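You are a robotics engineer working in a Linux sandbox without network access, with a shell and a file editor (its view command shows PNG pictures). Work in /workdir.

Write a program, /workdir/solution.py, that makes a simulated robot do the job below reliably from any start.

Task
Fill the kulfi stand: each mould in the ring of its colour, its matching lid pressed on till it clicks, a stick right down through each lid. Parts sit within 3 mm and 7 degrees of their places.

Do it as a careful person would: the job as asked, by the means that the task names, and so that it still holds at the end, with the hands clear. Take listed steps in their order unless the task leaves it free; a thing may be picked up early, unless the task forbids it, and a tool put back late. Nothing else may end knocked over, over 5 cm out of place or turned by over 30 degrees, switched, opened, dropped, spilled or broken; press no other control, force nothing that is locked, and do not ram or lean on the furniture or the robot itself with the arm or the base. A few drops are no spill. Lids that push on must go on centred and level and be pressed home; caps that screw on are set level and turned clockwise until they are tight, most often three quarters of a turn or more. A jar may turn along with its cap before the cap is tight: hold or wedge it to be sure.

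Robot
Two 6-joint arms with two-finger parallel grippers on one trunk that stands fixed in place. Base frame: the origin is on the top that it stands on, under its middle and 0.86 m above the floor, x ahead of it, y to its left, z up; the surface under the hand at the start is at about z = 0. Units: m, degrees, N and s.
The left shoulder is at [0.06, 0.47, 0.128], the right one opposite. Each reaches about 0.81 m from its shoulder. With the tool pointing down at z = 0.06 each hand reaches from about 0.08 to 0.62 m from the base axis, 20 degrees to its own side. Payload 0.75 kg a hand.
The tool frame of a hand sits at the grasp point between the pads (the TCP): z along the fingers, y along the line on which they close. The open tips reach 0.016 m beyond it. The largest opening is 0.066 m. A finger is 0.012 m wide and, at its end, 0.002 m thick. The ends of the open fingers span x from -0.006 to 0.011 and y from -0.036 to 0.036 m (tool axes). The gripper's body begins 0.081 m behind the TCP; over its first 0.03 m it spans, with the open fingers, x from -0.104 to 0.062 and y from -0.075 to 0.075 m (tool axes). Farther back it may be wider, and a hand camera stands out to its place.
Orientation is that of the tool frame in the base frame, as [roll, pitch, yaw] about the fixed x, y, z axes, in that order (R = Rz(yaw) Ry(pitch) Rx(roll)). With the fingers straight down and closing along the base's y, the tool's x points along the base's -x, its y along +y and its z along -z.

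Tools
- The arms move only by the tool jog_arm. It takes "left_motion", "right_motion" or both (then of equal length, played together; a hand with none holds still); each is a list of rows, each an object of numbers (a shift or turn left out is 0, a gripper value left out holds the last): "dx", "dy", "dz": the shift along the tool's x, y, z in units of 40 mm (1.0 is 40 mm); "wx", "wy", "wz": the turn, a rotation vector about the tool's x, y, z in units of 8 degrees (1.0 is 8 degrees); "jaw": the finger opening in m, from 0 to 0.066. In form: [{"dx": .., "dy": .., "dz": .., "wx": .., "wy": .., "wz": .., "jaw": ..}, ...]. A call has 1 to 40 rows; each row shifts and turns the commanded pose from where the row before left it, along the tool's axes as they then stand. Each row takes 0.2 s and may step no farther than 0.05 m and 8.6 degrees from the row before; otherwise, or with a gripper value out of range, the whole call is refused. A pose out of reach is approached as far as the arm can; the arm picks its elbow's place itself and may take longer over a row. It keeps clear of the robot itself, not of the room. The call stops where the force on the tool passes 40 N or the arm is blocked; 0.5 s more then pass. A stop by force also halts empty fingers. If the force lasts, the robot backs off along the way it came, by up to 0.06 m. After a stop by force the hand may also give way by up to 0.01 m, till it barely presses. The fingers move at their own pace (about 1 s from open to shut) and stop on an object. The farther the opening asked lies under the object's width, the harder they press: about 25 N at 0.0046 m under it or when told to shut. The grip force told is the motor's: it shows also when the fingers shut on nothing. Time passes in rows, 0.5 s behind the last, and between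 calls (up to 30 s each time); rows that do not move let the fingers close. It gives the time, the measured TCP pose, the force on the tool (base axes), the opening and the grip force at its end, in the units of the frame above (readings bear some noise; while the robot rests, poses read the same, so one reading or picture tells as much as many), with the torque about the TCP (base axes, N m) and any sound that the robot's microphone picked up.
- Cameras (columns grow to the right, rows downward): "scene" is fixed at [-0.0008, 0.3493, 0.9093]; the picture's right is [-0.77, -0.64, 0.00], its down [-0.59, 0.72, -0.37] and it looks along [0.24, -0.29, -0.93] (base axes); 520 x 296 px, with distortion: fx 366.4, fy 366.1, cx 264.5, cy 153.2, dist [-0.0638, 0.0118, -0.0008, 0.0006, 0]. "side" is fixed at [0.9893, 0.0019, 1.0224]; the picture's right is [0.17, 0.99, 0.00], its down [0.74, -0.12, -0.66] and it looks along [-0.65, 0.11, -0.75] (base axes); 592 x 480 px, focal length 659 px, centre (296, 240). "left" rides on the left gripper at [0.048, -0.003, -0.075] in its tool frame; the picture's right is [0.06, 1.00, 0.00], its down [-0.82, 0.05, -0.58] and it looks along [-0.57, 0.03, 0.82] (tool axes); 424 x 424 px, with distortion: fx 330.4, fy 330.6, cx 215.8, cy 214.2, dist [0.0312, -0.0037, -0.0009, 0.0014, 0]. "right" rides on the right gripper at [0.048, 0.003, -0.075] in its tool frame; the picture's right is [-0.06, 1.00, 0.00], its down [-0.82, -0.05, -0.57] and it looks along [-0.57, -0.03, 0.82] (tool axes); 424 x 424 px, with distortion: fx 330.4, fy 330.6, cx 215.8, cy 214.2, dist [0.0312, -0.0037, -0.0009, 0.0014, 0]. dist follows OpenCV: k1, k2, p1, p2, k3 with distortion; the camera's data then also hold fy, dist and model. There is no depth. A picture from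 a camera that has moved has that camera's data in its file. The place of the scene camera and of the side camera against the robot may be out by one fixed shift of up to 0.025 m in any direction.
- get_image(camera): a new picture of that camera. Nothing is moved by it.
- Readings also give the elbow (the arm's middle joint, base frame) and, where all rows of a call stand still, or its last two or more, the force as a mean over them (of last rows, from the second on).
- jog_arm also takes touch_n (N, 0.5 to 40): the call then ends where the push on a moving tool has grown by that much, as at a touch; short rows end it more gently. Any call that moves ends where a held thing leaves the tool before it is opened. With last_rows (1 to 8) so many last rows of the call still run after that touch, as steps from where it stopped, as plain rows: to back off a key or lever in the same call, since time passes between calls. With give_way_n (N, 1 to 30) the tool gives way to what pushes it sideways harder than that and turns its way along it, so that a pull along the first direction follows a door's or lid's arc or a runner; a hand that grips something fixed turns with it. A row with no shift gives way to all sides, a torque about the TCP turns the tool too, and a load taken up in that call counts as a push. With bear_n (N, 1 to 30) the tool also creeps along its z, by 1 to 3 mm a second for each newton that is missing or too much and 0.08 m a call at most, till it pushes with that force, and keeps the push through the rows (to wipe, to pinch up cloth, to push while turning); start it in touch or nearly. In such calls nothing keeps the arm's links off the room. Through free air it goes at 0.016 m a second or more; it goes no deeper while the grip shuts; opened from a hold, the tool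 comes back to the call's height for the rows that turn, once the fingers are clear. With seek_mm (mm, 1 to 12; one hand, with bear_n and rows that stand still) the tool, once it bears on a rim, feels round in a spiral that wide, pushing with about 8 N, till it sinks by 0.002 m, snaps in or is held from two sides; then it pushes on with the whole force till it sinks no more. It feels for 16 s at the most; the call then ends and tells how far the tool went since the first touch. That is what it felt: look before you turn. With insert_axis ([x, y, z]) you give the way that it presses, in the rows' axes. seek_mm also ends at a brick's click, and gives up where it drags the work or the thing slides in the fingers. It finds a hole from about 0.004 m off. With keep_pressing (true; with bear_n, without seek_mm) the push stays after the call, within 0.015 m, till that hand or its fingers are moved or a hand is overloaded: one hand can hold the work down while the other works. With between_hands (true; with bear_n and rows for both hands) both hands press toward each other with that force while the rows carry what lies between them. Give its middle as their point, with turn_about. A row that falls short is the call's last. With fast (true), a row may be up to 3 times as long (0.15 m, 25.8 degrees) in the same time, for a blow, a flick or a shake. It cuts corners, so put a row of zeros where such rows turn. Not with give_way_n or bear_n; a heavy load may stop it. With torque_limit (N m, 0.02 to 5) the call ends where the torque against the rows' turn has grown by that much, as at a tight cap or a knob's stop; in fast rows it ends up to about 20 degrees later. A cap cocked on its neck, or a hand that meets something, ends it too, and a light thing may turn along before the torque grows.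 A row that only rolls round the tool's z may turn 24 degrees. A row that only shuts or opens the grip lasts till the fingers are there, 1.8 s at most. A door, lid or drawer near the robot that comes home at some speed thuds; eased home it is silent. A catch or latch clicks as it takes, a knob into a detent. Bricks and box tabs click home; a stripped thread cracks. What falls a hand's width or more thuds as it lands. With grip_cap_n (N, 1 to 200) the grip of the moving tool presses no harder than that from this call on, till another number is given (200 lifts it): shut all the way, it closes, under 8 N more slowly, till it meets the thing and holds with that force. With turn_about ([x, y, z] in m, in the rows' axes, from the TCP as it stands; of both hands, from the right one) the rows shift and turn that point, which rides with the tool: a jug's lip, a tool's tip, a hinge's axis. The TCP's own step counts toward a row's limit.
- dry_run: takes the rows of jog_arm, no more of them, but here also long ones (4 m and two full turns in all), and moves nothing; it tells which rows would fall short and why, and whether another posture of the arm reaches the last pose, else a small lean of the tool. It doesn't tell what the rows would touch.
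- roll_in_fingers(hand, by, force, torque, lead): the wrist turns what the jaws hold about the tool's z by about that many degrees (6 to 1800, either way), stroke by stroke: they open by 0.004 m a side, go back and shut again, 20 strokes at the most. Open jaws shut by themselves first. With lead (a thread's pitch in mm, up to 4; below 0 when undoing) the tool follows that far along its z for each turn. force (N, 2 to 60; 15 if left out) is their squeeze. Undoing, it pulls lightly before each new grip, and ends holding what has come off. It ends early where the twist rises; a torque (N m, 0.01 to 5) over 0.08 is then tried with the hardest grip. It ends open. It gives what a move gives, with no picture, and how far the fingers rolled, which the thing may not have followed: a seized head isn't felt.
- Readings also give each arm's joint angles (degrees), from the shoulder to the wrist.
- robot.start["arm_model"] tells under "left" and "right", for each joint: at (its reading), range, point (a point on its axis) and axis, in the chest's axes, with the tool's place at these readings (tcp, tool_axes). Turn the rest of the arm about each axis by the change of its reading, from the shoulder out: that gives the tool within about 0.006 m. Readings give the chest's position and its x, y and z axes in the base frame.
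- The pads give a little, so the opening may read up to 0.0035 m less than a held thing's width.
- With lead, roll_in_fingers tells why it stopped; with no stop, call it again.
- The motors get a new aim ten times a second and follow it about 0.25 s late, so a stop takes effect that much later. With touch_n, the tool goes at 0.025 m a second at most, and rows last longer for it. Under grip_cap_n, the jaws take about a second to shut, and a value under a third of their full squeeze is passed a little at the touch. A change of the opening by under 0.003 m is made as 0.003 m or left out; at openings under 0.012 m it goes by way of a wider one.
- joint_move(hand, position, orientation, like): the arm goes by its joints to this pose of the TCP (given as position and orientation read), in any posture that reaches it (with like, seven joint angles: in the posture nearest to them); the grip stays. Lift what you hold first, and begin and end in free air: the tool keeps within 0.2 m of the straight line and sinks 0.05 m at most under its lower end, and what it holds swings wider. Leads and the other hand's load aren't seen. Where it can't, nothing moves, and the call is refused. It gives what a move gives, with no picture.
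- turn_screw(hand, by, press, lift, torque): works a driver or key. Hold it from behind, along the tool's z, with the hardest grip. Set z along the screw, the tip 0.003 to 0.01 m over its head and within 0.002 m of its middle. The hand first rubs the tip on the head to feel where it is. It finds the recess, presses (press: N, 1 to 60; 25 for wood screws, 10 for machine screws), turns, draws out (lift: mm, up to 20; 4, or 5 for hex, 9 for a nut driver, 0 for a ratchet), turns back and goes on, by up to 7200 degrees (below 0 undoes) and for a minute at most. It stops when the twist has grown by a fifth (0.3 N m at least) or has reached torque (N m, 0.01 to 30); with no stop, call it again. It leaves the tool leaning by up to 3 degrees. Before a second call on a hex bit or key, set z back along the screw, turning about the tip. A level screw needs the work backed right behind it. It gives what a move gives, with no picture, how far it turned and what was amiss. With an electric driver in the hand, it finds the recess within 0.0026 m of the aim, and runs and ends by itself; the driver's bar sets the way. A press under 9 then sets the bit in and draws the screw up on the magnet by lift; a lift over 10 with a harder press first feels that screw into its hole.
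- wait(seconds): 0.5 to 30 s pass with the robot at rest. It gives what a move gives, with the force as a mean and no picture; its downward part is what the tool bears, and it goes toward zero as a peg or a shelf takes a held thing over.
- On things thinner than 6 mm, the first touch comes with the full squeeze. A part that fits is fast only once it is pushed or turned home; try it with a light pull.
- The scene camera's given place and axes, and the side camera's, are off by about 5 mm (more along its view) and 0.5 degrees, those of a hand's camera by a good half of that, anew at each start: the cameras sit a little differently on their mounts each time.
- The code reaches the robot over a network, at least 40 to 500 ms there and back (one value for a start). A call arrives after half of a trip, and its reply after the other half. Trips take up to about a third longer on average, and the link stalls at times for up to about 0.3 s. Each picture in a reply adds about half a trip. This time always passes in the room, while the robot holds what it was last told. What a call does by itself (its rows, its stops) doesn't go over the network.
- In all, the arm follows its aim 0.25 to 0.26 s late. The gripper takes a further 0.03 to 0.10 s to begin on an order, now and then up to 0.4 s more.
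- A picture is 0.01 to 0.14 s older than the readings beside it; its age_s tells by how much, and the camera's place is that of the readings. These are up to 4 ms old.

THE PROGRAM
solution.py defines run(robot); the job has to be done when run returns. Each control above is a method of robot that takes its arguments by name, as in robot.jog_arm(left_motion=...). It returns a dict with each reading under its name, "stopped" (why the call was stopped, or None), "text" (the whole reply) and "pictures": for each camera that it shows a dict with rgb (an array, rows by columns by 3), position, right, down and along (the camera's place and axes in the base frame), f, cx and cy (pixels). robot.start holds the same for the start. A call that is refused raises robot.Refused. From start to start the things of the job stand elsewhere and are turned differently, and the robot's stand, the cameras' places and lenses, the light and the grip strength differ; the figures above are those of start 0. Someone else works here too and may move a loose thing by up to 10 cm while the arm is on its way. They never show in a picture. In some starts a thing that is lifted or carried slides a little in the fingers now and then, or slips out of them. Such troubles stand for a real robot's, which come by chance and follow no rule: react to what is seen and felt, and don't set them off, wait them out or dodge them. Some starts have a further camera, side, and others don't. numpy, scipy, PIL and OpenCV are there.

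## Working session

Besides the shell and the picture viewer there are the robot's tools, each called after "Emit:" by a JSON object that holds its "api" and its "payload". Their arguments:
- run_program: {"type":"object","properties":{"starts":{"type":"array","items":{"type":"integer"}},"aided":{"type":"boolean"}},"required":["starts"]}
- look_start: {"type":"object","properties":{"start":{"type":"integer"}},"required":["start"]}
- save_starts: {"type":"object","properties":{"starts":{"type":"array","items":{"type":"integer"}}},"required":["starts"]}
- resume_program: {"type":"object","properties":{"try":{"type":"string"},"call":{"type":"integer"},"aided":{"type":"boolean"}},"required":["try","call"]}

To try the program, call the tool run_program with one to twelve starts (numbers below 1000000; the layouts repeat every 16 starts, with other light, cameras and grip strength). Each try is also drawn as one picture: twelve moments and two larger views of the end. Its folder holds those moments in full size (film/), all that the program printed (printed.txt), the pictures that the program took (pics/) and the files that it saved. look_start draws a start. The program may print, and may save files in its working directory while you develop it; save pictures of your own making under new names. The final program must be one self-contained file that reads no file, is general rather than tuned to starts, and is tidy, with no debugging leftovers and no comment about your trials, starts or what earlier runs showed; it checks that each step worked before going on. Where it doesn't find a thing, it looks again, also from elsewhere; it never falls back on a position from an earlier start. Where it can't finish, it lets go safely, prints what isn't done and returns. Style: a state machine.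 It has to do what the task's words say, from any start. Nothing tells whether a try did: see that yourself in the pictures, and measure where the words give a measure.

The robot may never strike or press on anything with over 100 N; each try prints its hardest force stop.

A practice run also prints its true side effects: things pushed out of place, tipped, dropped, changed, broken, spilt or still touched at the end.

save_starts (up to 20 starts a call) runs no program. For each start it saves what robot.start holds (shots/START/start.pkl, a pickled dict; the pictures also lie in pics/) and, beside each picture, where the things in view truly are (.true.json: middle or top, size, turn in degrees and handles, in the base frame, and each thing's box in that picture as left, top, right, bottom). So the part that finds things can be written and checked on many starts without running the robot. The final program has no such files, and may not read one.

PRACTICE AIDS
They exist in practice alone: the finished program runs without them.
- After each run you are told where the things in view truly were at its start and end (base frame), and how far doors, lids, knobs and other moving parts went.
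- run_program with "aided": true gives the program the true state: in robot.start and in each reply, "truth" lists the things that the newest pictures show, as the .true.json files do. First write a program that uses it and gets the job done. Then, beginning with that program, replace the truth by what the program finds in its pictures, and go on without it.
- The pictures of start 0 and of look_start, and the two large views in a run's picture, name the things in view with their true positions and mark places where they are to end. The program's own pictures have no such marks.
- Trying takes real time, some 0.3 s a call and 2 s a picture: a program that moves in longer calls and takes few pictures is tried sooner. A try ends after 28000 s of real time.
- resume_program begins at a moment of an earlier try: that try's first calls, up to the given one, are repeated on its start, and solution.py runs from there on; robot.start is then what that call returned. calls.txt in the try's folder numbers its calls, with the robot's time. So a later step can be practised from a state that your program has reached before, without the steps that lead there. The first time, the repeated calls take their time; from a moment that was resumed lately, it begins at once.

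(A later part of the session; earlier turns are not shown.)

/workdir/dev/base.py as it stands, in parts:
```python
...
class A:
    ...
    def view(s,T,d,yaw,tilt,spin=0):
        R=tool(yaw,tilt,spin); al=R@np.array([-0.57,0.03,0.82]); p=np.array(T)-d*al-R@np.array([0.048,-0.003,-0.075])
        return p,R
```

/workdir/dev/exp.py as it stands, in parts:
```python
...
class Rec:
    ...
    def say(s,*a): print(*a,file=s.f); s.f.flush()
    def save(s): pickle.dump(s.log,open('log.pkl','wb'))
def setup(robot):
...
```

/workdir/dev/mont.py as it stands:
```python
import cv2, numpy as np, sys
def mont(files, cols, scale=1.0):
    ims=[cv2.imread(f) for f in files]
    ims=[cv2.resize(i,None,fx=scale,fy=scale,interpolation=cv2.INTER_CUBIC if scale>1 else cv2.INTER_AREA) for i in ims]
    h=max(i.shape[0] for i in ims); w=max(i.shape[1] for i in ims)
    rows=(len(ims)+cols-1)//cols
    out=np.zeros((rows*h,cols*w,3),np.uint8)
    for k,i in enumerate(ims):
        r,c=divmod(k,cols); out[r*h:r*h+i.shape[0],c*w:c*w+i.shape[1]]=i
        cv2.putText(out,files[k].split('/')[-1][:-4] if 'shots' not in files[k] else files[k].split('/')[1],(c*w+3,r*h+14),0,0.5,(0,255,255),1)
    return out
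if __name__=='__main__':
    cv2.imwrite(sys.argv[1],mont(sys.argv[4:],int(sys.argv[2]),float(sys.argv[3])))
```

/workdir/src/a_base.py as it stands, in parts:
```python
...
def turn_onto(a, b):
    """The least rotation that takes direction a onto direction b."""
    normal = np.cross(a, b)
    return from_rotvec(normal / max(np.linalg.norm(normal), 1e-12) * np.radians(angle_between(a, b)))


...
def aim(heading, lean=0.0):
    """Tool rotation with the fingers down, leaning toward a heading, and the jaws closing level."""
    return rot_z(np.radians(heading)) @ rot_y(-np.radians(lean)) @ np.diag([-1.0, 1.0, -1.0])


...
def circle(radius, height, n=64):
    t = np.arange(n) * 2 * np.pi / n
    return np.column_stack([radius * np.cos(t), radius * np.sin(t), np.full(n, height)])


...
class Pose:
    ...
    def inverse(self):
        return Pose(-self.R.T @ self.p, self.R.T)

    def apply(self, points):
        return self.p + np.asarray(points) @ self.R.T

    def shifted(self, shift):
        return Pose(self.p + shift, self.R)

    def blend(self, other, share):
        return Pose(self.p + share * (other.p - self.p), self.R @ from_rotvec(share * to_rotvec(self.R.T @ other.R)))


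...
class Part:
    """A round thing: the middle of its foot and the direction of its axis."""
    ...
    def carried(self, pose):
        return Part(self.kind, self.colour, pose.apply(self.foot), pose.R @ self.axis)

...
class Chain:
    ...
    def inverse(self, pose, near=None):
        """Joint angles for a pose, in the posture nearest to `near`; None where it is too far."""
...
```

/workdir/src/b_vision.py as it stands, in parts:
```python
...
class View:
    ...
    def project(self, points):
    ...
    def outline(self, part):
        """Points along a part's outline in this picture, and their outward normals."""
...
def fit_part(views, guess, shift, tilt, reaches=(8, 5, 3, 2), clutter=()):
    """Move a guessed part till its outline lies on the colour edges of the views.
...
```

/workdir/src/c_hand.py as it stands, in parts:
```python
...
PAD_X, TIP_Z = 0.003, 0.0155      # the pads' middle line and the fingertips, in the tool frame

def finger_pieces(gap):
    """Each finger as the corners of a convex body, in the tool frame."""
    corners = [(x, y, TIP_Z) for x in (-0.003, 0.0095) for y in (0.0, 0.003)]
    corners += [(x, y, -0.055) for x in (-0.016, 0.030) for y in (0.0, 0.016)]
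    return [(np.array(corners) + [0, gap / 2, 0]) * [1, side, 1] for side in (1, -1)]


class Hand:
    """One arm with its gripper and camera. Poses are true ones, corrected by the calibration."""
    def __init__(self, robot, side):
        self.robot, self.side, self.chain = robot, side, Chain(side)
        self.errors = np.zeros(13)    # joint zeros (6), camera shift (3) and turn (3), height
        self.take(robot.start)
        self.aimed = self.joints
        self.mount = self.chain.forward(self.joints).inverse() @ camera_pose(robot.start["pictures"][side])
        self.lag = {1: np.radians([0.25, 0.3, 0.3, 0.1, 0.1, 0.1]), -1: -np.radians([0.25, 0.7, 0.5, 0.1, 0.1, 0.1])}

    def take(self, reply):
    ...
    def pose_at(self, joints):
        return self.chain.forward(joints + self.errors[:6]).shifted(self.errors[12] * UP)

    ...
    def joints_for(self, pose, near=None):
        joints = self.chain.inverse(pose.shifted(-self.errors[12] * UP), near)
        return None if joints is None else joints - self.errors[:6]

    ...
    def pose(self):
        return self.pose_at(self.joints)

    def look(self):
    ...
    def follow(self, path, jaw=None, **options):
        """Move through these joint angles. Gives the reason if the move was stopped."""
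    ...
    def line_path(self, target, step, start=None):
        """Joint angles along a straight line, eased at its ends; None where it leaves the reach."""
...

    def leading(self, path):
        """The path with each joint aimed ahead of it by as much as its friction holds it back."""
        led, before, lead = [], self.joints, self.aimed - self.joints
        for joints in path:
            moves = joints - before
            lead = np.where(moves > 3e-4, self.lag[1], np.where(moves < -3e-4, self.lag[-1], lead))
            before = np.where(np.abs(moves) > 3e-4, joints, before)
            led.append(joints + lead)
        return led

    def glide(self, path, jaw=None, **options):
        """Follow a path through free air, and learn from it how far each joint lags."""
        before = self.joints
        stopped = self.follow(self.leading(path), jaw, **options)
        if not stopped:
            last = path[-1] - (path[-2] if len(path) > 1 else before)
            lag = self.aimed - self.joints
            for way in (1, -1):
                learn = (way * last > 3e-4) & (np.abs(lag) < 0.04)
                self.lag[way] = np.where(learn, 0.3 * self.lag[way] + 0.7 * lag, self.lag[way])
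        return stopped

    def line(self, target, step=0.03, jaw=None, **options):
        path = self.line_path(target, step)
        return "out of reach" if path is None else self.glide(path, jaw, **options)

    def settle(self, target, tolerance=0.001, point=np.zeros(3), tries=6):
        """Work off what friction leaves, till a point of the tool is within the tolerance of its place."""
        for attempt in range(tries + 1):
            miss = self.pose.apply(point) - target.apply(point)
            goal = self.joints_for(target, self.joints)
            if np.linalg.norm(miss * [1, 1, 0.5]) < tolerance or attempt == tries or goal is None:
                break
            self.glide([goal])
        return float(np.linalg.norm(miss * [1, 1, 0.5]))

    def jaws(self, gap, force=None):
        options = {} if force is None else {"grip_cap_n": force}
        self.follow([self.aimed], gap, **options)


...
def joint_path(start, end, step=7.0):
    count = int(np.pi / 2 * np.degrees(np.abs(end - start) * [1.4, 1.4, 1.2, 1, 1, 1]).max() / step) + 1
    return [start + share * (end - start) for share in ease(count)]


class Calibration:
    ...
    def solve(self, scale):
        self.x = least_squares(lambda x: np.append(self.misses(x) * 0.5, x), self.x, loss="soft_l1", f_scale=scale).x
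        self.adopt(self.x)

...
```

```bash
cd /workdir; python3 - <<'E'
import re
s=open('src/c_hand.py').read()
a=s.index('    def leading(self, path):'); b=s.index('    def jaws(')
s=s[:a]+'''    def glide(self, path, jaw=None, **options):
        """Follow a path, each joint aimed ahead by as much as friction usually holds it back."""
        led, before, lead = [], self.joints, np.clip(self.aimed - self.joints, LAG_BACK, LAG_AHEAD)
        for joints in path:
            moves = np.abs(joints - before) > 0.002
            lead = np.where(moves, np.where(joints > before, LAG_AHEAD, LAG_BACK), lead)
            before = np.where(moves, joints, before)
            led.append(joints + lead)
        return self.follow(led, jaw, **options)

    def line(self, target, step=0.03, jaw=None, **options):
        path = self.line_path(target, step)
        return "out of reach" if path is None else self.glide(path, jaw, **options)

    def creep(self, target, step=0.008, **options):
        """A short move that keeps the present lead of the command, so friction changes little."""
        path = self.line_path(target, step)
        lead = self.aimed - self.joints
        return "out of reach" if path is None else self.follow([joints + lead for joints in path], **options)

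    def settle(self, target, tolerance=0.001, point=(0, 0, 0), tries=8):
        """Work off what friction leaves, till a point of the tool is within the tolerance of its place."""
        for attempt in range(tries + 1):
            miss = np.linalg.norm((self.pose.apply(point) - target.apply(point)) * [1, 1, 0.4])
            if miss < tolerance or attempt == tries or self.creep(self.pose.blend(target, 0.8)):
                return float(miss)

'''+s[b:]
s=s.replace("        self.lag = {1: np.radians([0.25, 0.3, 0.3, 0.1, 0.1, 0.1]), -1: -np.radians([0.25, 0.7, 0.5, 0.1, 0.1, 0.1])}\n","")
s=s.replace("\n\n\ndef finger_pieces","\nLAG_AHEAD = np.radians([0.2, 0.15, 0.3, 0.05, 0.05, 0.05])\nLAG_BACK = -np.radians([0.2, 0.75, 0.35, 0.05, 0.05, 0.05])\n\n\ndef finger_pieces")
open('src/c_hand.py','w').write(s)
E
cat >> dev/exp.py <<'E'
def st(rb,H,tag,T=None):
    r=H.reply; rb.say(f'{len(rb.log)-1:3d} {tag:14s}',H.pose.p*1000,'' if T is None else (H.pose.p-T.p)*1000,'F',H.force,'gap',r['left_finger_gap'],r['left_gripper_force'],'lead',(H.pose_at(H.aimed).p-H.pose.p)*1000)
def pr(f): return f'{f.part.name} foot {f.part.foot*1000} axis {f.part.axis*57.3} seen {f.seen:.2f} q {f.quality:.2f}'
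def annotate(view,parts,name,scale=2):
    im=cv2.resize(view.rgb[...,::-1].astype(np.uint8),None,fx=scale,fy=scale,interpolation=cv2.INTER_CUBIC)
    for c in cv2.findContours(cv2.resize(view.hidden.astype(np.uint8),None,fx=scale,fy=scale),cv2.RETR_LIST,cv2.CHAIN_APPROX_NONE)[0]: cv2.drawContours(im,[c],0,(90,90,90),1)
    for p in parts:
        for q in view.project(view.outline(p)[0])[::2]: cv2.circle(im,tuple(np.round(((q+0.5)*scale-0.5)*8).astype(int).tolist()),8,(255,255,255),-1,cv2.LINE_AA,3)
    cv2.imwrite(name+'.png',im)
E
cat > solution.py <<'E'
import sys; sys.path.insert(0,'/workdir/dev')
from exp import *
def run(robot):
  rb,H,S,C=setup(robot)
  try:
    def world(p): return np.array(p)+np.append(S.centre[:2]-[0.32,0.2],0)
    def swing(T): H.glide(joint_path(H.joints,H.joints_for(T)))
    def at(R,pt,local): return Pose(pt-R@local,R)
    def shot(tag,parts): v=H.look(); annotate(v,parts,f'a{len(rb.log)-1:03d}_{tag}'); return v
    def measure(tag,g,sh,ti,**k):
        v=H.look(); f=fit_part([v],g,sh,ti,**k); annotate(v,[f.part],f'a{len(rb.log)-1:03d}_{tag}'); rb.say('   ',tag,pr(f)); return f.part
    col='blue'
    # mould
    m=Part('mould',col,world([0.22,0.245,BOARD_TOP]),UP); R=aim(-30); G=at(R,m.at(0.072),[PAD_X,0,0])
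    swing(G.shifted([0,0,0.09])); m=measure('mould',m,[.01,.01,.001],0.5,reaches=(14,8,5,3,2)); G=at(R,m.at(0.072),[PAD_X,0,0])
    H.line(G,0.02); st(rb,H,'down',G); H.settle(G,0.0015); st(rb,H,'settled',G); H.jaws(0,12); st(rb,H,'grip')
    held=m.carried(H.pose.inverse()); H.line(G.shifted([0,0,0.09]),0.02); st(rb,H,'lift')
    held=measure('held',held.carried(H.pose),.003,5).carried(H.pose.inverse()); rb.say('    in hand',held.foot*1000,held.axis*57.3)
    ring=S.ring(col).foot; R=aim(0); R=turn_onto(R@held.axis,UP)@R; P=at(R,ring+[0,0,0.012],held.foot)
    swing(P.shifted([0,0,0.03])); H.line(P,0.015); H.settle(P,0.001,held.foot); st(rb,H,'over',P); shot('over',[held.carried(H.pose)])
    for k in range(14):
        T=P.shifted([0,0,-0.03-0.003*k]); H.creep(T); st(rb,H,'in %.1f'%(H.pose.apply(held.foot)[2]*1000),T)
        if H.force[2]>7: break
    H.jaws(0.056); st(rb,H,'open'); H.line(H.pose.shifted([0,0,0.07]),0.02)
    m=measure('seated',Part('mould',col,ring-[0,0,0.044],UP),.002,2,clutter=[S.ring(col)]); rb.say('    rel',(m.foot-ring)*1000)
    # lid
    l=Part('lid',col,world([0.41,0.309,BOARD_TOP]),UP); R=aim(-20); G=at(R,l.at(LID_DISC+0.001),[PAD_X,0,TIP_Z])
    swing(G.shifted([0,0,0.10])); l=measure('lid',l,[.01,.01,.001],0.5,reaches=(14,8,5,3,2)); G=at(R,l.at(LID_DISC+0.001),[PAD_X,0,TIP_Z])
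    H.line(G.shifted([0,0,0.015]),0.02,jaw=0.035); H.settle(G.shifted([0,0,0.012]),0.001); st(rb,H,'above',G); shot('lidnear',[l])
    for k in range(6):
        T=G.shifted([0,0,0.006-0.002*k]); H.creep(T); st(rb,H,'lid down',G)
        if H.force[2]>7 or H.pose.p[2]<G.p[2]: break
    H.jaws(0,20); st(rb,H,'grip',G); held=l.carried(H.pose.inverse()); H.line(G.shifted([0,0,0.12]),0.02); st(rb,H,'lift'); rb.say('    expect',held.foot*1000,held.axis*57.3)
    held=measure('heldlid',held.carried(H.pose),.003,5).carried(H.pose.inverse()); rb.say('    in hand',held.foot*1000,held.axis*57.3)
    R=aim(0); R=turn_onto(R@held.axis,UP)@R; P=at(R,m.at(MOULD_HEIGHT),held.foot)
    swing(P.shifted([0,0,0.04])); shot('lidover',[held.carried(H.pose),m]); H.line(P.shifted([0,0,0.01]),0.015); H.settle(P.shifted([0,0,0.006]),0.0007,held.foot); st(rb,H,'over',P); shot('lidover2',[held.carried(H.pose),m])
    H.creep(P.shifted([0,0,0.002])); st(rb,H,'on',P)
    for k in range(16):
        H.follow([H.joints_for(H.pose_at(H.aimed).shifted([0,0,-0.0025]),H.aimed)]); st(rb,H,'press',P)
        if H.force[2]>30 or H.reply['stopped']: break
    shot('pressed',[held.carried(H.pose)])
    H.follow([H.joints]); st(rb,H,'relax',P); H.jaws(0.035); H.line(H.pose.shifted([0,0,0.06]),0.02)
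    l=measure('lidon',Part('lid',col,m.at(MOULD_HEIGHT-0.009),UP),.002,2,clutter=[S.ring(col)]); rb.say('    rel',(l.foot-ring)*1000)
    # stick
    s=Part('stick','wood',world([0.296,-0.024,BOARD_TOP]),UP); R=aim(-70,10); G=at(R,s.at(0.1),[PAD_X,0,0.004])
    swing(H.pose.shifted([0,0,0.03])); swing(G.shifted([0,0,0.05])-0 if 0 else G.shifted([-0.01,0.03,0.05])); s=measure('stick',s,[.005,.005,.001],1,reaches=(14,8,5,3,2)); G=at(R,s.at(0.1),[PAD_X,0,0.004])
    H.line(G.shifted([0,0,0.04])); shot('stickabove',[s]); H.line(G,0.02); H.settle(G,0.001); st(rb,H,'at stick',G); H.jaws(0,20); st(rb,H,'grip',G)
    held=s.carried(H.pose.inverse()); H.line(G.shifted([0,0,0.11]),0.015); st(rb,H,'lift'); rb.say('    expect',held.foot*1000,held.axis*57.3)
    R=aim(-10,10); swing(at(R,l.at(LID_HEIGHT)+[-0.03,0,0.02],held.foot))
    held=measure('heldstick',held.carried(H.pose),.002,3,reaches=(14,8,5,3,2)).carried(H.pose.inverse()); rb.say('    in hand',held.foot*1000,held.axis*57.3)
    R=turn_onto(R@held.axis,UP)@R; P=at(R,l.at(LID_HEIGHT),held.foot)
    H.line(P.shifted([0,0,0.012]),0.015); H.settle(P.shifted([0,0,0.006]),0.0007,held.foot); st(rb,H,'over',P); shot('stickover',[held.carried(H.pose),l])
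    H.creep(P.shifted([0,0,0.002])); st(rb,H,'on',P); shot('stickon',[held.carried(H.pose),l])
    for k in range(40):
        H.follow([H.joints_for(H.pose_at(H.aimed).shifted([0,0,-0.003]),H.aimed)]); st(rb,H,'push',P)
        if H.force[2]>15 or H.reply['stopped']: break
    shot('pushed',[held.carried(H.pose)])
    H.follow([H.joints]); H.jaws(0.035); H.line(H.pose.shifted([0,0,0.06]),0.02); shot('end',[l])
    swing(Pose(np.array([0.2,0.12,0.16]),aim(0,20))); shot('end2',[l])
  finally: rb.save()
E
```

```text
(no output)
```

Emit:
{"api": "run_program", "payload": {"starts": [12], "aided": true}}

```text
start 12: the program ran to its end; ended at 219 s after 152 calls; force stops 0; side effects: none; picture: runs/006_start12/film.png
truly, at the start (base frame, m): red kulfi mould middle [0.208, 0.129, 0.046], turned -111.0 degrees; kulfi stick middle [0.236, -0.024, 0.062], turned -90.0 degrees; yellow kulfi mould middle [0.192, 0.347, 0.046], turned 50.0 degrees; kulfi stick middle [0.296, -0.024, 0.062], turned -90.0 degrees; green kulfi mould middle [0.179, 0.015, 0.046], turned -108.0 degrees; kulfi stick middle [0.356, -0.024, 0.062], turned -90.0 degrees; blue kulfi mould middle [0.22, 0.245, 0.046], turned -90.0 degrees; kulfi stick middle [0.416, -0.025, 0.062], turned -90.0 degrees; red mould lid middle [0.355, 0.415, 0.02], turned -90.0 degrees; yellow mould lid middle [0.456, 0.095, 0.02], turned 115.0 degrees; green mould lid middle [0.265, 0.415, 0.02], turned -90.0 degrees; blue mould lid middle [0.41, 0.309, 0.02], turned 93.0 degrees; rolling pin middle [0.35, 0.535, 0.019], turned -90.0 degrees; coconut scraper crank middle [0.46, -0.177, 0.11], turned to 0.0 degrees (shut 0.0, open 360.0); grey parts board middle [0.325, 0.2, 0.024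], turned -90.0 degrees; kulfi stand middle [0.32, 0.2, 0.032], turned -90.0 degrees
truly, at the end (base frame, m): red kulfi mould middle [0.208, 0.129, 0.046], turned -111.0 degrees; kulfi stick middle [0.236, -0.024, 0.062], turned -90.0 degrees; yellow kulfi mould middle [0.192, 0.347, 0.046], turned 50.0 degrees; kulfi stick middle [0.32, 0.097, 0.08], turned -38.0 degrees; green kulfi mould middle [0.179, 0.015, 0.046], turned -107.0 degrees; kulfi stick middle [0.356, -0.024, 0.062], turned -90.0 degrees; blue kulfi mould middle [0.32, 0.097, 0.055], turned -55.0 degrees; kulfi stick middle [0.416, -0.025, 0.062], turned -90.0 degrees; red mould lid middle [0.355, 0.415, 0.02], turned -90.0 degrees; yellow mould lid middle [0.456, 0.095, 0.02], turned 115.0 degrees; green mould lid middle [0.265, 0.415, 0.02], turned -90.0 degrees; blue mould lid middle [0.32, 0.097, 0.095], turned 99.0 degrees; kulfi stand middle [0.32, 0.2, 0.032], turned -90.0 degrees; grey parts board middle [0.325, 0.2, 0.024], turned -90.0 degrees; coconut scraper crank middle [0.46, -0.177, 0.11], turned to 0.0 degrees (shut 0.0, open 360.0); spice box lid middle [0.3, -0.53, 0.072], turned -90.0 degrees
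truly, parts that move: coconut scraper crank turns from 0 (shut) to 360 (open) degrees: 0 at the start, 0 to 0 on the way, 0 at the end; coffee mill crank turns from 0 (shut) to 360 (open) degrees: 0 at the start, 0 to 0 on the way, 0 at the end
```

```bash
cd /workdir; d=$(ls -d runs/* | tail -1); cat $d/log.txt | tail -n +7 | sed 's/  */ /g; s/\([0-9]\.[0-9]\)[0-9]/\1/g'; tail -5 $d/printed.txt; python3 dev/mont.py dev/m1.png 5 0.45 $d/a*.png
```

```text
 mould blue mould foot [216.9 242.9 9.4] axis [ 0.3 -0.0 57.3 ] seen 1.0 q 1.0
 16 down [222.8 242.2 80.4] [ 2.9 0.9 -1.0] F [-0.4 -0.2 1.8] gap 0.06 0.1 lead [-3.7 0.6 -1.0]
 17 settled [220.4 242.3 79.5 ] [ 0.5 0.9 -1.9] F [ 1. -1.3 1.4] gap 0.06 0.1 lead [-3.6 -0.1 0.7]
 18 grip [220.4 242.6 79.3] F [ 0.6 -0.4 1.2] gap 0.006 10.4 lead [-3.6 -0.4 0.8]
 19 lift [220.8 241.3 170.0] F [ 1.1 -0.8 -2.3] gap 0.006 9.8 lead [-1.4 -1.3 6.8]
 held blue mould foot [218.3 242.4 101.4 ] axis [-0.0 -0. 57.3 ] seen 0.6 q 0.9
 in hand [ 2.3 -0.5 70.1] [ -0.1 0.5 -57.3 ]
 30 over [319.5 94.3 138.7] [ 0.9 -0.8 1.5] F [ 4. -5.2 0.9] gap 0.006 10.8 lead [-1.5 0.3 10.7]
 32 in 48.0 [319.2 95.0 118.2] [ 0.5 -0.0 11.0] F [ 0.2 -0.7 2.1] gap 0.006 11.0 lead [-1.5 -0.2 -0.1]
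 33 in 35.4 [318.7 96.3 105.5] [0.0 1.1 1.3] F [ 0. -0.9 2.6] gap 0.006 10.8 lead [-1.6 -1.4 -1.4]
 34 in 31.3 [318.4 96.2 101.4] [-0.2 1.0 0.2] F [ 0. -0.4 2.1] gap 0.006 10.7 lead [-1.4 -2.4 -1.7 ]
 35 in 27.4 [318.6 95.7 97.5] [-0. 0.5 -0.6] F [-0.6 1.3 1.2] gap 0.006 10.6 lead [-1.4 -2.9 -1.0]
 36 in 25.2 [319.9 94.2 95.4] [ 1.3 -0.9 0.2] F [-0.6 0.2 2.2] gap 0.006 10.7 lead [-2.7 -2.0 -1.3 ]
 37 in 21.9 [319.2 94.5 92.1] [ 0.6 -0.6 -0.0] F [ 0.3 -1.8 0.9] gap 0.006 10.6 lead [-3.3 -1.3 -1.2]
 38 in 18.2 [318.1 95.3 88.4] [-0.4 0.1 -0.7] F [ 1.3 -1.4 3.9] gap 0.006 10.5 lead [-2.8 -1.5 -0.4]
 39 in 18.1 [318.5 94.9 88.3] [-0.0 -0.2 2.1] F [-2.5 2.1 4.6] gap 0.006 10.2 lead [-2.8 -1.3 -2.6]
 40 in 14.6 [318.8 94.2 84.8] [ 0.2 -0.8 1.6] F [-0.9 1.1 6.4] gap 0.099 10.9 lead [-3.0 -0.4 -4.2]
 41 in 9.9 [318.5 94.4 80.1] [-0.0 -0.7 -0.0] F [ 0.8 -0.3 7. ] gap 0.085 9.5 lead [-3.0 0.3 -4.1]
 42 in 8.7 [318.5 94.6 78.9] [-0.0 -0.5 1.7] F [-0.6 1.3 7.7] gap 0.085 9.7 lead [-3. 0.9 -5.9]
 43 open [318.5 94.6 78.6] F [-0.8 0.4 -1. ] gap 0.062 0.0 lead [-3. 0.9 -5.6]
 seated blue mould foot [316.2 95.2 15.7] axis [ 0.8 0.3 57.2] seen 0.4 q 0.9
 rel [ -0.1 -0.1 -39.2]
 lid blue lid foot [408.0 305.6 8.2 ] axis [-0.0 0.0 57.3 ] seen 1.0 q 1.0
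 49 above [411.7 304.7 48.7] [ 0.9 0.0 12.5] F [-0.8 -0.5 2.1] gap 0.065 0.0 lead [-3.2 0.1 -4.3]
 51 lid down [409.8 305.2 42.5] [-0.9 0.6 6.3] F [0.2 0.2 2.1] gap 0.065 0.0 lead [-1.9 -0.4 -4.3]
 52 lid down [409.4 304.3 39.4] [-1.3 -0.2 3.2] F [-0.4 0.2 1.8] gap 0.065 0.0 lead [-0.6 -0.1 -3.6]
 53 lid down [409.5 305.2 36.7] [-1.2 0.6 0.5] F [-1.5 -0.1 0.6] gap 0.065 0.1 lead [ 0.6 -0.7 -2.2 ]
 54 lid down [411.2 304.6 36.0] [ 0.4 0.0 -0.1] F [-4.4 2.3 3.2] gap 0.065 0.0 lead [ 0.1 -0.7 -2.0]
 55 grip [411.5 304.1 36.0] [ 0.7 -0.4 -0.1] F [-2.6 0.6 1.3] gap 0.043 15.9 lead [-0.0 -0.3 -2.0]
 56 lift [412.5 304.1 153.5] F [ 0.9 -0.6 -3.2] gap 0.042 15.3 lead [-0.4 0.6 9.5]
 expect [ 3.7 0.1 27.8] [ 0.2 0.1 -57.3 ]
 heldlid blue lid foot [410.2 305.0 126.7] axis [ 0.3 0.8 57.2] seen 0.5 q 0.8
 in hand [ 2.1 -0.0 26.8] [ 0.3 1.1 -57.2]
 68 over [319.6 96.6 123.7] [0.0 1.4 6.1] F [ 2.1 -2.8 -0.9] gap 0.042 15.7 lead [-0.9 -1.3 10.8]
 70 on [321.4 93.7 123.5] [ 1.8 -1.4 5.8] F [ 2.3 -3.6 1.1] gap 0.042 16.1 lead [-2.5 -0.0 6.9]
 71 press [321.0 93.4 122.3] [ 1.4 -1.7 4.6] F [ 3.5 -3.9 0.1] gap 0.042 16.1 lead [-2.1 0.2 5.6]
 72 press [320.5 92.7 120.9] [ 0.9 -2.4 3.2] F [ 3.5 -3.7 2.3] gap 0.042 15.9 lead [-1.6 0.9 4.5]
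 73 press [320.4 92.6 120.5] [ 0.8 -2.5 2.8] F [ 3.1 -3.5 5.8] gap 0.043 16.1 lead [-1.5 1.0 2.4]
 74 press [320.2 92.7 120.5] [ 0.7 -2.4 2.8] F [ 3.2 -3. 8.3] gap 0.043 16.0 lead [-1.3 0.9 -0.0]
 75 press [320.3 92.8 120.5] [ 0.7 -2.3 2.8] F [ 1.6 -2.1 10.7] gap 0.043 15.5 lead [-1.3 0.8 -2.5]
 76 press [320.4 92.7 120.5 ] [ 0.8 -2.4 2.8] F [ 2. -1.4 11.8] gap 0.043 16.1 lead [-1.4 0.9 -5.0]
 77 press [320.6 92.3 120.6 ] [ 1.0 -2.8 2.9] F [ 0. -0.4 14.9] gap 0.043 16.1 lead [-1.6 1.3 -7.6]
 78 press [320.9 92.0 120.6] [ 1.3 -3.1 3.0] F [ 0.9 0.5 15.9] gap 0.043 16.7 lead [ -1.9 1.6 -10.2]
 79 press [321.6 91.8 120.4] [ 2.0 -3.3 2.8] F [-0.3 1.6 19.1] gap 0.046 17.0 lead [ -2.6 1.8 -12.5]
 80 press [322.7 92.0 119.3] [ 3.1 -3.1 1.7] F [ 0.7 0.2 18.4] gap 0.047 17.3 lead [ -3.7 1.6 -13.9 ]
 81 press [323.3 92. 118.8] [ 3.7 -3.1 1.2] F [ 0.5 2.9 23.2] gap 0.047 17.3 lead [ -4.3 1.7 -15.8]
 82 press [323.8 92.2 118.3] [ 4.2 -2.9 0.7] F [-1. 2.7 25.3] gap 0.046 17.1 lead [ -4.8 1.4 -17.8]
 83 press [324.4 92.8 118.0] [ 4.8 -2.3 0.4] F [-1.7 3.9 26.9] gap 0.046 17.0 lead [ -5.4 0.8 -20.0]
 84 press [325.3 92.7 117.4] [ 5.7 -2.5 -0.2 ] F [-1.7 5.4 31.1] gap 0.046 17.4 lead [ -6.4 1.0 -21.9]
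 86 relax [325.6 93.2 118.1] [ 6.0 -1.9 0.4] F [-3.1 3.5 7.8] gap 0.046 16.8 lead [-0.2 -0.1 -1.0]
 lidon blue lid foot [316.3 94.5 85.0] axis [-0.0 0.1 57.3 ] seen 0.5 q 1.0
 rel [-0.0 -0.8 30.0]
 stick stick foot [291.6 -28.5 8.3 ] axis [ 0.6 0.6 57.2] seen 1.0 q 0.4
 97 at stick [293.1 -29.2 110.5] [-0.2 0.3 -2.1] F [-0.7 2. -0.7] gap 0.054 0.0 lead [-0.2 -1.3 11.0]
 98 grip [293.0 -30.3 111.1] [-0.3 -0.7 -1.5] F [-1. 0.3 -0.4] gap 0.027 18.4 lead [-0.1 -0.3 10.4]
 99 lift [294.1 -29.8 217.9] F [-4. 8. -3.3] gap 0.027 18.3 lead [1.4 0.4 5.2]
 expect [ 19.9 -0.5 100.9] [ -9.5 0.6 -56.5 ]
 heldstick stick foot [286.0 96.0 124.4] axis [-1.4 -0.8 57.2] seen 0.5 q 0.9
 in hand [20.3 -0.1 98.3] [ -8.6 0.1 -56.6]
106 over [321.2 93.6 214.2] [-0.3 0.1 5.9] F [ 4.3 -6.1 1.2] gap 0.027 18.3 lead [-2.0 3.1 10.0]
108 on [320.9 93.9 212.0] [-0.6 0.3 3.7] F [ 2.8 -4.1 0.7] gap 0.027 18.2 lead [-1.5 2.3 8.3]
110 push [320.8 94.1 208.9] [-0.7 0.5 0.6] F [ 2.8 -4.6 1.3] gap 0.027 18.4 lead [-1.4 2.1 8.4]
111 push [320.8 94.4 204.7] [-0.7 0.8 -3.5] F [ 3. -5.2 0.7] gap 0.027 18.1 lead [-1.4 1.8 9.6]
112 push [320.6 94.4 202.5] [-0.9 0.9 -5.8 ] F [ 3.8 -4.5 1.4] gap 0.027 18.5 lead [-1.2 1.8 8.8]
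113 push [320.5 94.5 199.2] [-1.0 1.0 -9.0] F [ 3.2 -5.3 1.6] gap 0.027 18.2 lead [-1.1 1.7 9.1]
114 push [320.3 94.7 196.3] [ -1.2 1.2 -11.9] F [ 2.6 -4.9 1. ] gap 0.027 18.5 lead [-0.9 1.5 9.0]
115 push [320.1 94.6 193.5] [ -1.4 1.1 -14.7] F [ 2.7 -4.4 0.9] gap 0.027 18.7 lead [-0.7 1.6 8.8]
116 push [320.3 94.4 191.2] [ -1.2 0.9 -17.0] F [ 3. -4.7 0.6] gap 0.027 18.2 lead [-0.9 1.8 8.1]
117 push [320.6 94.1 189.3] [ -0.9 0.5 -19. ] F [ 2.4 -4. 1.2] gap 0.027 18.2 lead [-1.2 2.1 7.0]
118 push [320.7 94. 188.0] [ -0.8 0.4 -20.3 ] F [ 2.1 -3.4 0.9] gap 0.027 18.5 lead [-1.3 2.2 5.3]
119 push [320.2 93.8 185.1] [ -1.3 0.2 -23.2 ] F [ 1.8 -3.2 1.2] gap 0.027 17.9 lead [-0.8 2.4 5.2]
120 push [320.2 93.3 182.5] [ -1.2 -0.2 -25.8 ] F [ 1.5 -2.3 1.2] gap 0.027 18.7 lead [-0.8 2.9 4.8]
121 push [320.4 93.2 180.0] [ -1.0 -0.2 -28.3] F [ 1.1 -1.4 1.7] gap 0.027 18.4 lead [-1.0 3.0 4.3]
122 push [320.4 93.5 177.5] [ -1.0 0.0 -30.8] F [ 1.9 -2.2 1.5] gap 0.027 18.6 lead [-1.0 2.7 3.8]
123 push [319.9 93.9 174.3] [ -1.5 0.4 -34. ] F [ 0.9 -2.3 1.6] gap 0.027 18.1 lead [-0.5 2.3 4.0]
124 push [319.9 94.2 171.6] [ -1.5 0.7 -36.7 ] F [ 3.1 -2.5 1. ] gap 0.027 18.3 lead [-0.5 2. 3.7]
125 push [320.0 94. 170.0] [ -1.4 0.4 -38.3] F [ 1.1 -0.4 2.1] gap 0.027 18.3 lead [-0.6 2.2 2.3]
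126 push [319.7 94.0 166.5] [ -1.7 0.4 -41.8] F [ 1.4 -1.5 1.4] gap 0.027 18.4 lead [-0.3 2.2 2.8]
127 push [321. 94.3 164.9] [ -0.5 0.7 -43.4 ] F [0.7 0.1 1.9] gap 0.027 18.5 lead [-1.5 1.9 1.4]
128 push [320.6 94.8 162.2] [ -0.9 1.2 -46.1 ] F [ 0.7 -1. 1. ] gap 0.027 18.3 lead [-1.2 1.4 1.1]
129 push [321.1 94.3 160.3] [ -0.4 0.8 -48.0] F [ 0.4 -1.1 2.5] gap 0.027 18.6 lead [-1.7 1.9 0.0]
130 push [320.5 94.6 157.7] [ -1.0 1.1 -50.6] F [0.8 0.1 2. ] gap 0.027 18.1 lead [-1.1 1.6 -0.3]
131 push [320.7 94.7 155.3 ] [ -0.8 1.2 -53.0] F [-0.8 0. 2.1] gap 0.027 18.7 lead [-1.3 1.5 -0.9]
132 push [320.7 94.4 152.2] [ -0.8 0.9 -56.1] F [ 0.1 -0.2 1.4] gap 0.027 18.5 lead [-1.3 1.8 -0.8]
133 push [320.9 94.4 149.1] [ -0.6 0.8 -59.2] F [-1.1 0.1 1.8] gap 0.027 18.5 lead [-1.5 1.8 -0.7]
134 push [320.5 94.8 144.6] [ -1. 1.2 -63.7 ] F [0.5 0.1 0.8] gap 0.027 18.4 lead [-1.1 1.4 0.7]
135 push [320.4 95.1 142.3] [ -1.0 1.6 -66. ] F [ 1.2 -0.6 1.4] gap 0.027 18.4 lead [-1.0 1.1 0.0]
136 push [320.6 94.5 139.3] [ -0.8 1.0 -69. ] F [-0.1 1.4 1.6] gap 0.027 18.1 lead [-1.2 1.7 0.0]
137 push [320.6 94.6 137.1] [ -0.8 1.1 -71.2 ] F [ 0.4 -0.4 1.6] gap 0.027 18.5 lead [-1.2 1.6 -0.7]
138 push [320.8 94.4 134.2] [ -0.6 0.9 -74.1 ] F [ 1.2 -1. 1.3] gap 0.027 17.9 lead [-1.4 1.8 -0.8]
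139 push [320.7 94.4 130.9] [ -0.7 0.9 -77.3] F [ 0.3 -0.1 3.2] gap 0.027 18.5 lead [-1.3 1.8 -0.5]
140 push [322.2 93.1 130.6 ] [ 0.6 -0.4 -77.7] F [0.3 0.1 8.3] gap 0.027 18.4 lead [-2.7 3.1 -3.2]
141 push [322.4 92.7 130.4] [ 0.8 -0.8 -77.8] F [-1.3 1.8 8.5] gap 0.027 18.5 lead [-3. 3.5 -6.1]
142 push [323.3 92.6 128.7] [ 1.7 -0.9 -79.5] F [ 0.1 0.7 12.1] gap 0.029 18.7 lead [-3.9 3.6 -7.4]
143 push [323.7 92.5 127.6] [ 2.1 -1.0 -80.6] F [-0.9 1. 13.1] gap 0.029 18.3 lead [-4.3 3.7 -9.3]
144 push [323.7 92.1 125.2] [ 2.2 -1.4 -83.0] F [-1.5 0.7 12.9] gap 0.029 18.3 lead [-4.3 4.1 -9.9]
 # 145 jog_arm {'heard': 'snap'}
145 push [324.0 92.5 123.8] [ 2.5 -0.9 -84.4] F [-2.1 1. 17.5] gap 0.029 18.9 lead [ -4.6 3.7 -11.5]
```

View /workdir/dev/m1.png

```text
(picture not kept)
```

```bash
cd /workdir
d=$(ls -d runs/* | tail -1); grep -E "grip|lift|open" $d/log.txt | sed 's/  */ /g' | cut -c1-140
cat > solution.py <<'E'
import sys; sys.path.insert(0,'/workdir/dev')
from exp import *
def run(robot):
    rb=Rec(robot); H=Hand(rb,'left'); rng=np.random.default_rng(1); pt=np.array([0,0,0.03]); res={}
    def err(T): return H.pose.apply(pt)-T.apply(pt)
    def jac(q): 
        p0=H.pose_at(q).apply(pt); return np.column_stack([(H.pose_at(q+1e-4*e).apply(pt)-p0)/1e-4 for e in np.eye(6)])
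    for k in range(6):
      tg=np.array([0.32,rng.uniform(0.15,0.4),0.17]); R=aim(rng.uniform(-40,0),rng.choice([0,10]))
      for mode in ('cart','wrist','waist'):
        T=Pose(tg,R); H.glide(joint_path(H.joints,H.joints_for(T.shifted([-0.03,0.02,0.05]))))
        H.line(T.shifted([0,0,0.02]),0.02); H.line(T,0.008); out=[err(T)]
        for i in range(4):
            e=err(T); J=jac(H.joints); dq=np.zeros(6)
            if mode=='cart': dq=H.joints_for(H.pose.shifted(-e*[1,1,0]),H.joints)-H.joints
            if mode=='wrist': dq[[3,4]]=-np.linalg.solve(J[:2][:,[3,4]],e[:2])
            if mode=='waist': dq[[0,4]]=-np.linalg.solve(J[:2][:,[0,4]],e[:2])
            H.follow([H.aimed+0.8*dq]*2); out.append(err(T))
        for i in range(2):
            H.follow([H.joints_for(H.pose_at(H.aimed).shifted([0,0,-0.003]),H.aimed)]*2); out.append(err(T))
        res.setdefault(mode,[]).append([np.linalg.norm(o[:2])*1000 for o in out])
        rb.say(mode,' '.join(str(np.round(o*1000,1)) for o in out))
    for m in res: rb.say(m,np.sqrt(np.mean(np.square(res[m]),0)))
    rb.save()
E
```

```text
 18 grip [220.47 242.63 79.39] F [ 0.6 -0.4 1.2] gap 0.0406 10.4 lead [-3.68 -0.45 0.84]
 19 lift [220.87 241.37 170.02] F [ 1.1 -0.8 -2.3] gap 0.0406 9.8 lead [-1.41 -1.35 6.88]
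 43 open [318.58 94.61 78.64] F [-0.8 0.4 -1. ] gap 0.0562 0.0 lead [-3. 0.98 -5.62]
 55 grip [411.56 304.18 36.05] [ 0.72 -0.45 -0.15] F [-2.6 0.6 1.3] gap 0.0143 15.9 lead [-0.09 -0.3 -2.06]
 56 lift [412.51 304.11 153.54] F [ 0.9 -0.6 -3.2] gap 0.0142 15.3 lead [-0.49 0.67 9.56]
 98 grip [293.08 -30.33 111.16] [-0.39 -0.71 -1.59] F [-1. 0.3 -0.4] gap 0.0127 18.4 lead [-0.14 -0.3 10.44]
 99 lift [294.19 -29.81 217.99] F [-4. 8. -3.3] gap 0.0127 18.3 lead [1.49 0.42 5.24]
```

Emit:
{"api": "run_program", "payload": {"starts": [10], "aided": true}}

```text
start 10: the program ran to its end; ended at 189 s after 162 calls; force stops 0; side effects: none; picture: runs/007_start10/film.png
truly, at the start (base frame, m): red kulfi mould middle [0.184, 0.225, 0.046], turned 84.0 degrees; kulfi stick middle [0.236, 0.076, 0.062], turned -90.0 degrees; yellow kulfi mould middle [0.193, 0.44, 0.046], turned -180.0 degrees; kulfi stick middle [0.296, 0.076, 0.062], turned -90.0 degrees; green kulfi mould middle [0.223, 0.13, 0.046], turned -90.0 degrees; kulfi stick middle [0.356, 0.076, 0.062], turned -90.0 degrees; blue kulfi mould middle [0.187, 0.323, 0.046], turned -67.0 degrees; kulfi stick middle [0.416, 0.075, 0.062], turned -90.0 degrees; red mould lid middle [0.355, 0.515, 0.02], turned -90.0 degrees; yellow mould lid middle [0.441, 0.147, 0.02], turned 65.0 degrees; green mould lid middle [0.265, 0.515, 0.02], turned -90.0 degrees; blue mould lid middle [0.437, 0.469, 0.02], turned 36.0 degrees; spice box lid middle [0.3, -0.43, 0.072], turned -90.0 degrees; kulfi stand middle [0.32, 0.3, 0.032], turned -90.0 degrees; round spice box middle [0.3, -0.43, 0.028], turned -90.0 degrees; grey parts board middle [0.325, 0.3, 0.024], turned -90.0 degrees
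truly, at the end (base frame, m): red kulfi mould middle [0.184, 0.225, 0.046], turned 84.0 degrees; kulfi stick middle [0.236, 0.076, 0.062], turned -90.0 degrees; yellow kulfi mould middle [0.193, 0.44, 0.046], turned -180.0 degrees; kulfi stick middle [0.296, 0.076, 0.062], turned -90.0 degrees; green kulfi mould middle [0.223, 0.13, 0.046], turned -90.0 degrees; kulfi stick middle [0.356, 0.076, 0.062], turned -90.0 degrees; blue kulfi mould middle [0.187, 0.323, 0.046], turned -67.0 degrees; kulfi stick middle [0.416, 0.075, 0.062], turned -90.0 degrees; red mould lid middle [0.355, 0.515, 0.02], turned -90.0 degrees; yellow mould lid middle [0.441, 0.147, 0.02], turned 65.0 degrees; green mould lid middle [0.265, 0.515, 0.02], turned -90.0 degrees; blue mould lid middle [0.437, 0.469, 0.02], turned 36.0 degrees; kulfi stand middle [0.32, 0.3, 0.032], turned -90.0 degrees; grey parts board middle [0.325, 0.3, 0.024], turned -90.0 degrees; spice box lid middle [0.3, -0.43, 0.072], turned -90.0 degrees; round spice box middle [0.3, -0.43, 0.028], turned -90.0 degrees
truly, parts that move: coffee mill crank turns from 0 (shut) to 360 (open) degrees: 0 at the start, 0 to 0 on the way, 0 at the end
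```

```bash
cd /workdir; d=$(ls -d runs/* | tail -1); cat $d/log.txt | sed 's/  */ /g'; tail -5 $d/printed.txt
```

```text
cart [ 0.4 -0.5 2.2] [-0.5 0.1 0.3] [-0.4 0.2 0.1] [0.4 0.4 0. ] [ 0.2 0.5 -0.2] [-0.3 0.9 -2.7] [ 0.5 0.3 -4.5]
wrist [-0.5 0.6 1.5] [-0.3 0.6 -0.1] [ 1. -0.1 -0.7] [-0.1 0.7 -2.2] [-0.1 0.7 -2.3] [ 0.2 0.4 -3.5] [ 0.6 -0.1 -5.4]
waist [-0.3 1. 1.1] [-0.3 1.2 -0.6] [-0.3 1.2 -0.7] [-0.5 0.7 -1.2] [ 1.3 -0.8 -1.6] [ 2.1 -1. -2.9] [ 2.1 -1.3 -5. ]
cart [-0.1 -1.1 1.4] [-1.1 -0.9 -0.4] [-1.1 -0.9 -0.6] [-0.8 -0.3 -0.6] [-0.7 1. -1.4] [ 0.3 0.7 -1.9] [ 1.4 0.3 -4.2]
wrist [-0.2 0.2 1.8] [-0.3 0.5 1. ] [-0.4 0.5 0.8] [ 0.4 -0. 0.3] [ 0.3 -0. 0.1] [-0. 0.1 -2.4] [ 0.5 0. -4.8]
waist [-1. -0.4 1. ] [-0.1 -0. 0.3] [-0.3 0.1 0. ] [-0.1 0. -0.7] [-0.1 0. -0.8] [ 0.6 -0.3 -2.5] [ 0.9 -0.3 -4.9]
cart [-0.3 -0.5 1. ] [-0.4 -0.5 0.7] [-0.2 -0.2 0. ] [0.1 0.5 0. ] [ 0.1 0.5 -0.2] [ 0.9 0.2 -1. ] [ 0.6 0.2 -3.9]
wrist [-0.3 -0.9 1.7] [-0.2 -0.7 1.4] [0.2 0.4 0.5] [0.2 0.5 0.3] [0.1 0.5 0.2] [ 0.3 0.7 -1. ] [ 0.1 0.6 -3.9]
waist [-0.1 0.4 2.2] [-0.2 0.5 1.9] [-0.1 0.7 0.6] [-0.1 0.7 0.5] [ 0.4 -0.8 0.6] [ 0.9 -1. -1.5] [ 0.9 -1.2 -3.9]
cart [0.5 0.1 1.8] [0.2 0.2 1. ] [0.1 0.2 0.8] [-0. 0.4 0.6] [-0.2 0.6 0.3] [-0.3 0.5 -1.5] [-0.3 0.7 -4.7]
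wrist [-1.2 -0.3 1.7] [-1. 0.1 0.8] [0.2 0.8 0.4] [0.4 0.7 0.3] [0.4 0.7 0.1] [ 1.7 -0.1 -1.1] [ 1.5 -0.2 -5. ]
waist [-0.1 0.4 1.2] [-0.2 0.4 0.9] [-0.2 0.2 0.3] [-0.2 0.3 0.2] [-0.2 0.3 0.1] [ 0.3 -0.1 -2. ] [ 0.3 0. -4.7]
cart [-0.1 0.1 1.6] [-0.2 0.2 1.2] [-0.2 0.3 1. ] [-0.4 0.4 0.8] [-0.2 0.5 -0.1] [ 0.4 0. -1.6] [ 0.3 0.3 -3.9]
wrist [-1.2 0.3 1.1] [-0.2 -0.3 0.8] [0.1 0.2 0.6] [-0.4 -0.2 0.1] [-0.4 -0.2 0. ] [ 0.7 -0.5 -1.2] [ 0. -0.2 -4.5]
waist [0.5 0.1 2.3] [0.3 0.4 1.1] [0.2 0.5 0.9] [-0.1 0.4 0.6] [-0.2 0.4 0.4] [-0.7 0.5 -2.1] [-0.6 0.5 -4.5]
cart [ 0.5 -0.9 2. ] [-0.4 -0.7 0.9] [-0.6 -0.5 0.7] [-0.6 -0.5 0.5] [-0.5 0.3 0.1] [-0.3 -0.2 -1.5] [-0.3 0. -4.5]
wrist [-0.4 -0.3 0.5] [-0.4 -0.1 0. ] [-0.2 0.4 0.1] [-0.2 0.4 0. ] [-0.1 0.3 0. ] [ 1.4 -0.5 -1.6] [ 1. -0.3 -5.3]
waist [-0.2 -0.3 2.4] [-0.2 -0.2 2.2] [ 0.3 -0.4 1.1] [0.3 0.1 0.9] [0.2 0.2 0.7] [-0.7 0.7 -2. ] [-0.2 0.3 -4. ]
cart [0.74 0.76 0.73 0.63 0.71 0.68 0.77]
wrist [0.89 0.67 0.67 0.59 0.57 1.04 0.83]
waist [0.7 0.62 0.66 0.52 0.76 1.25 1.3 ]
```

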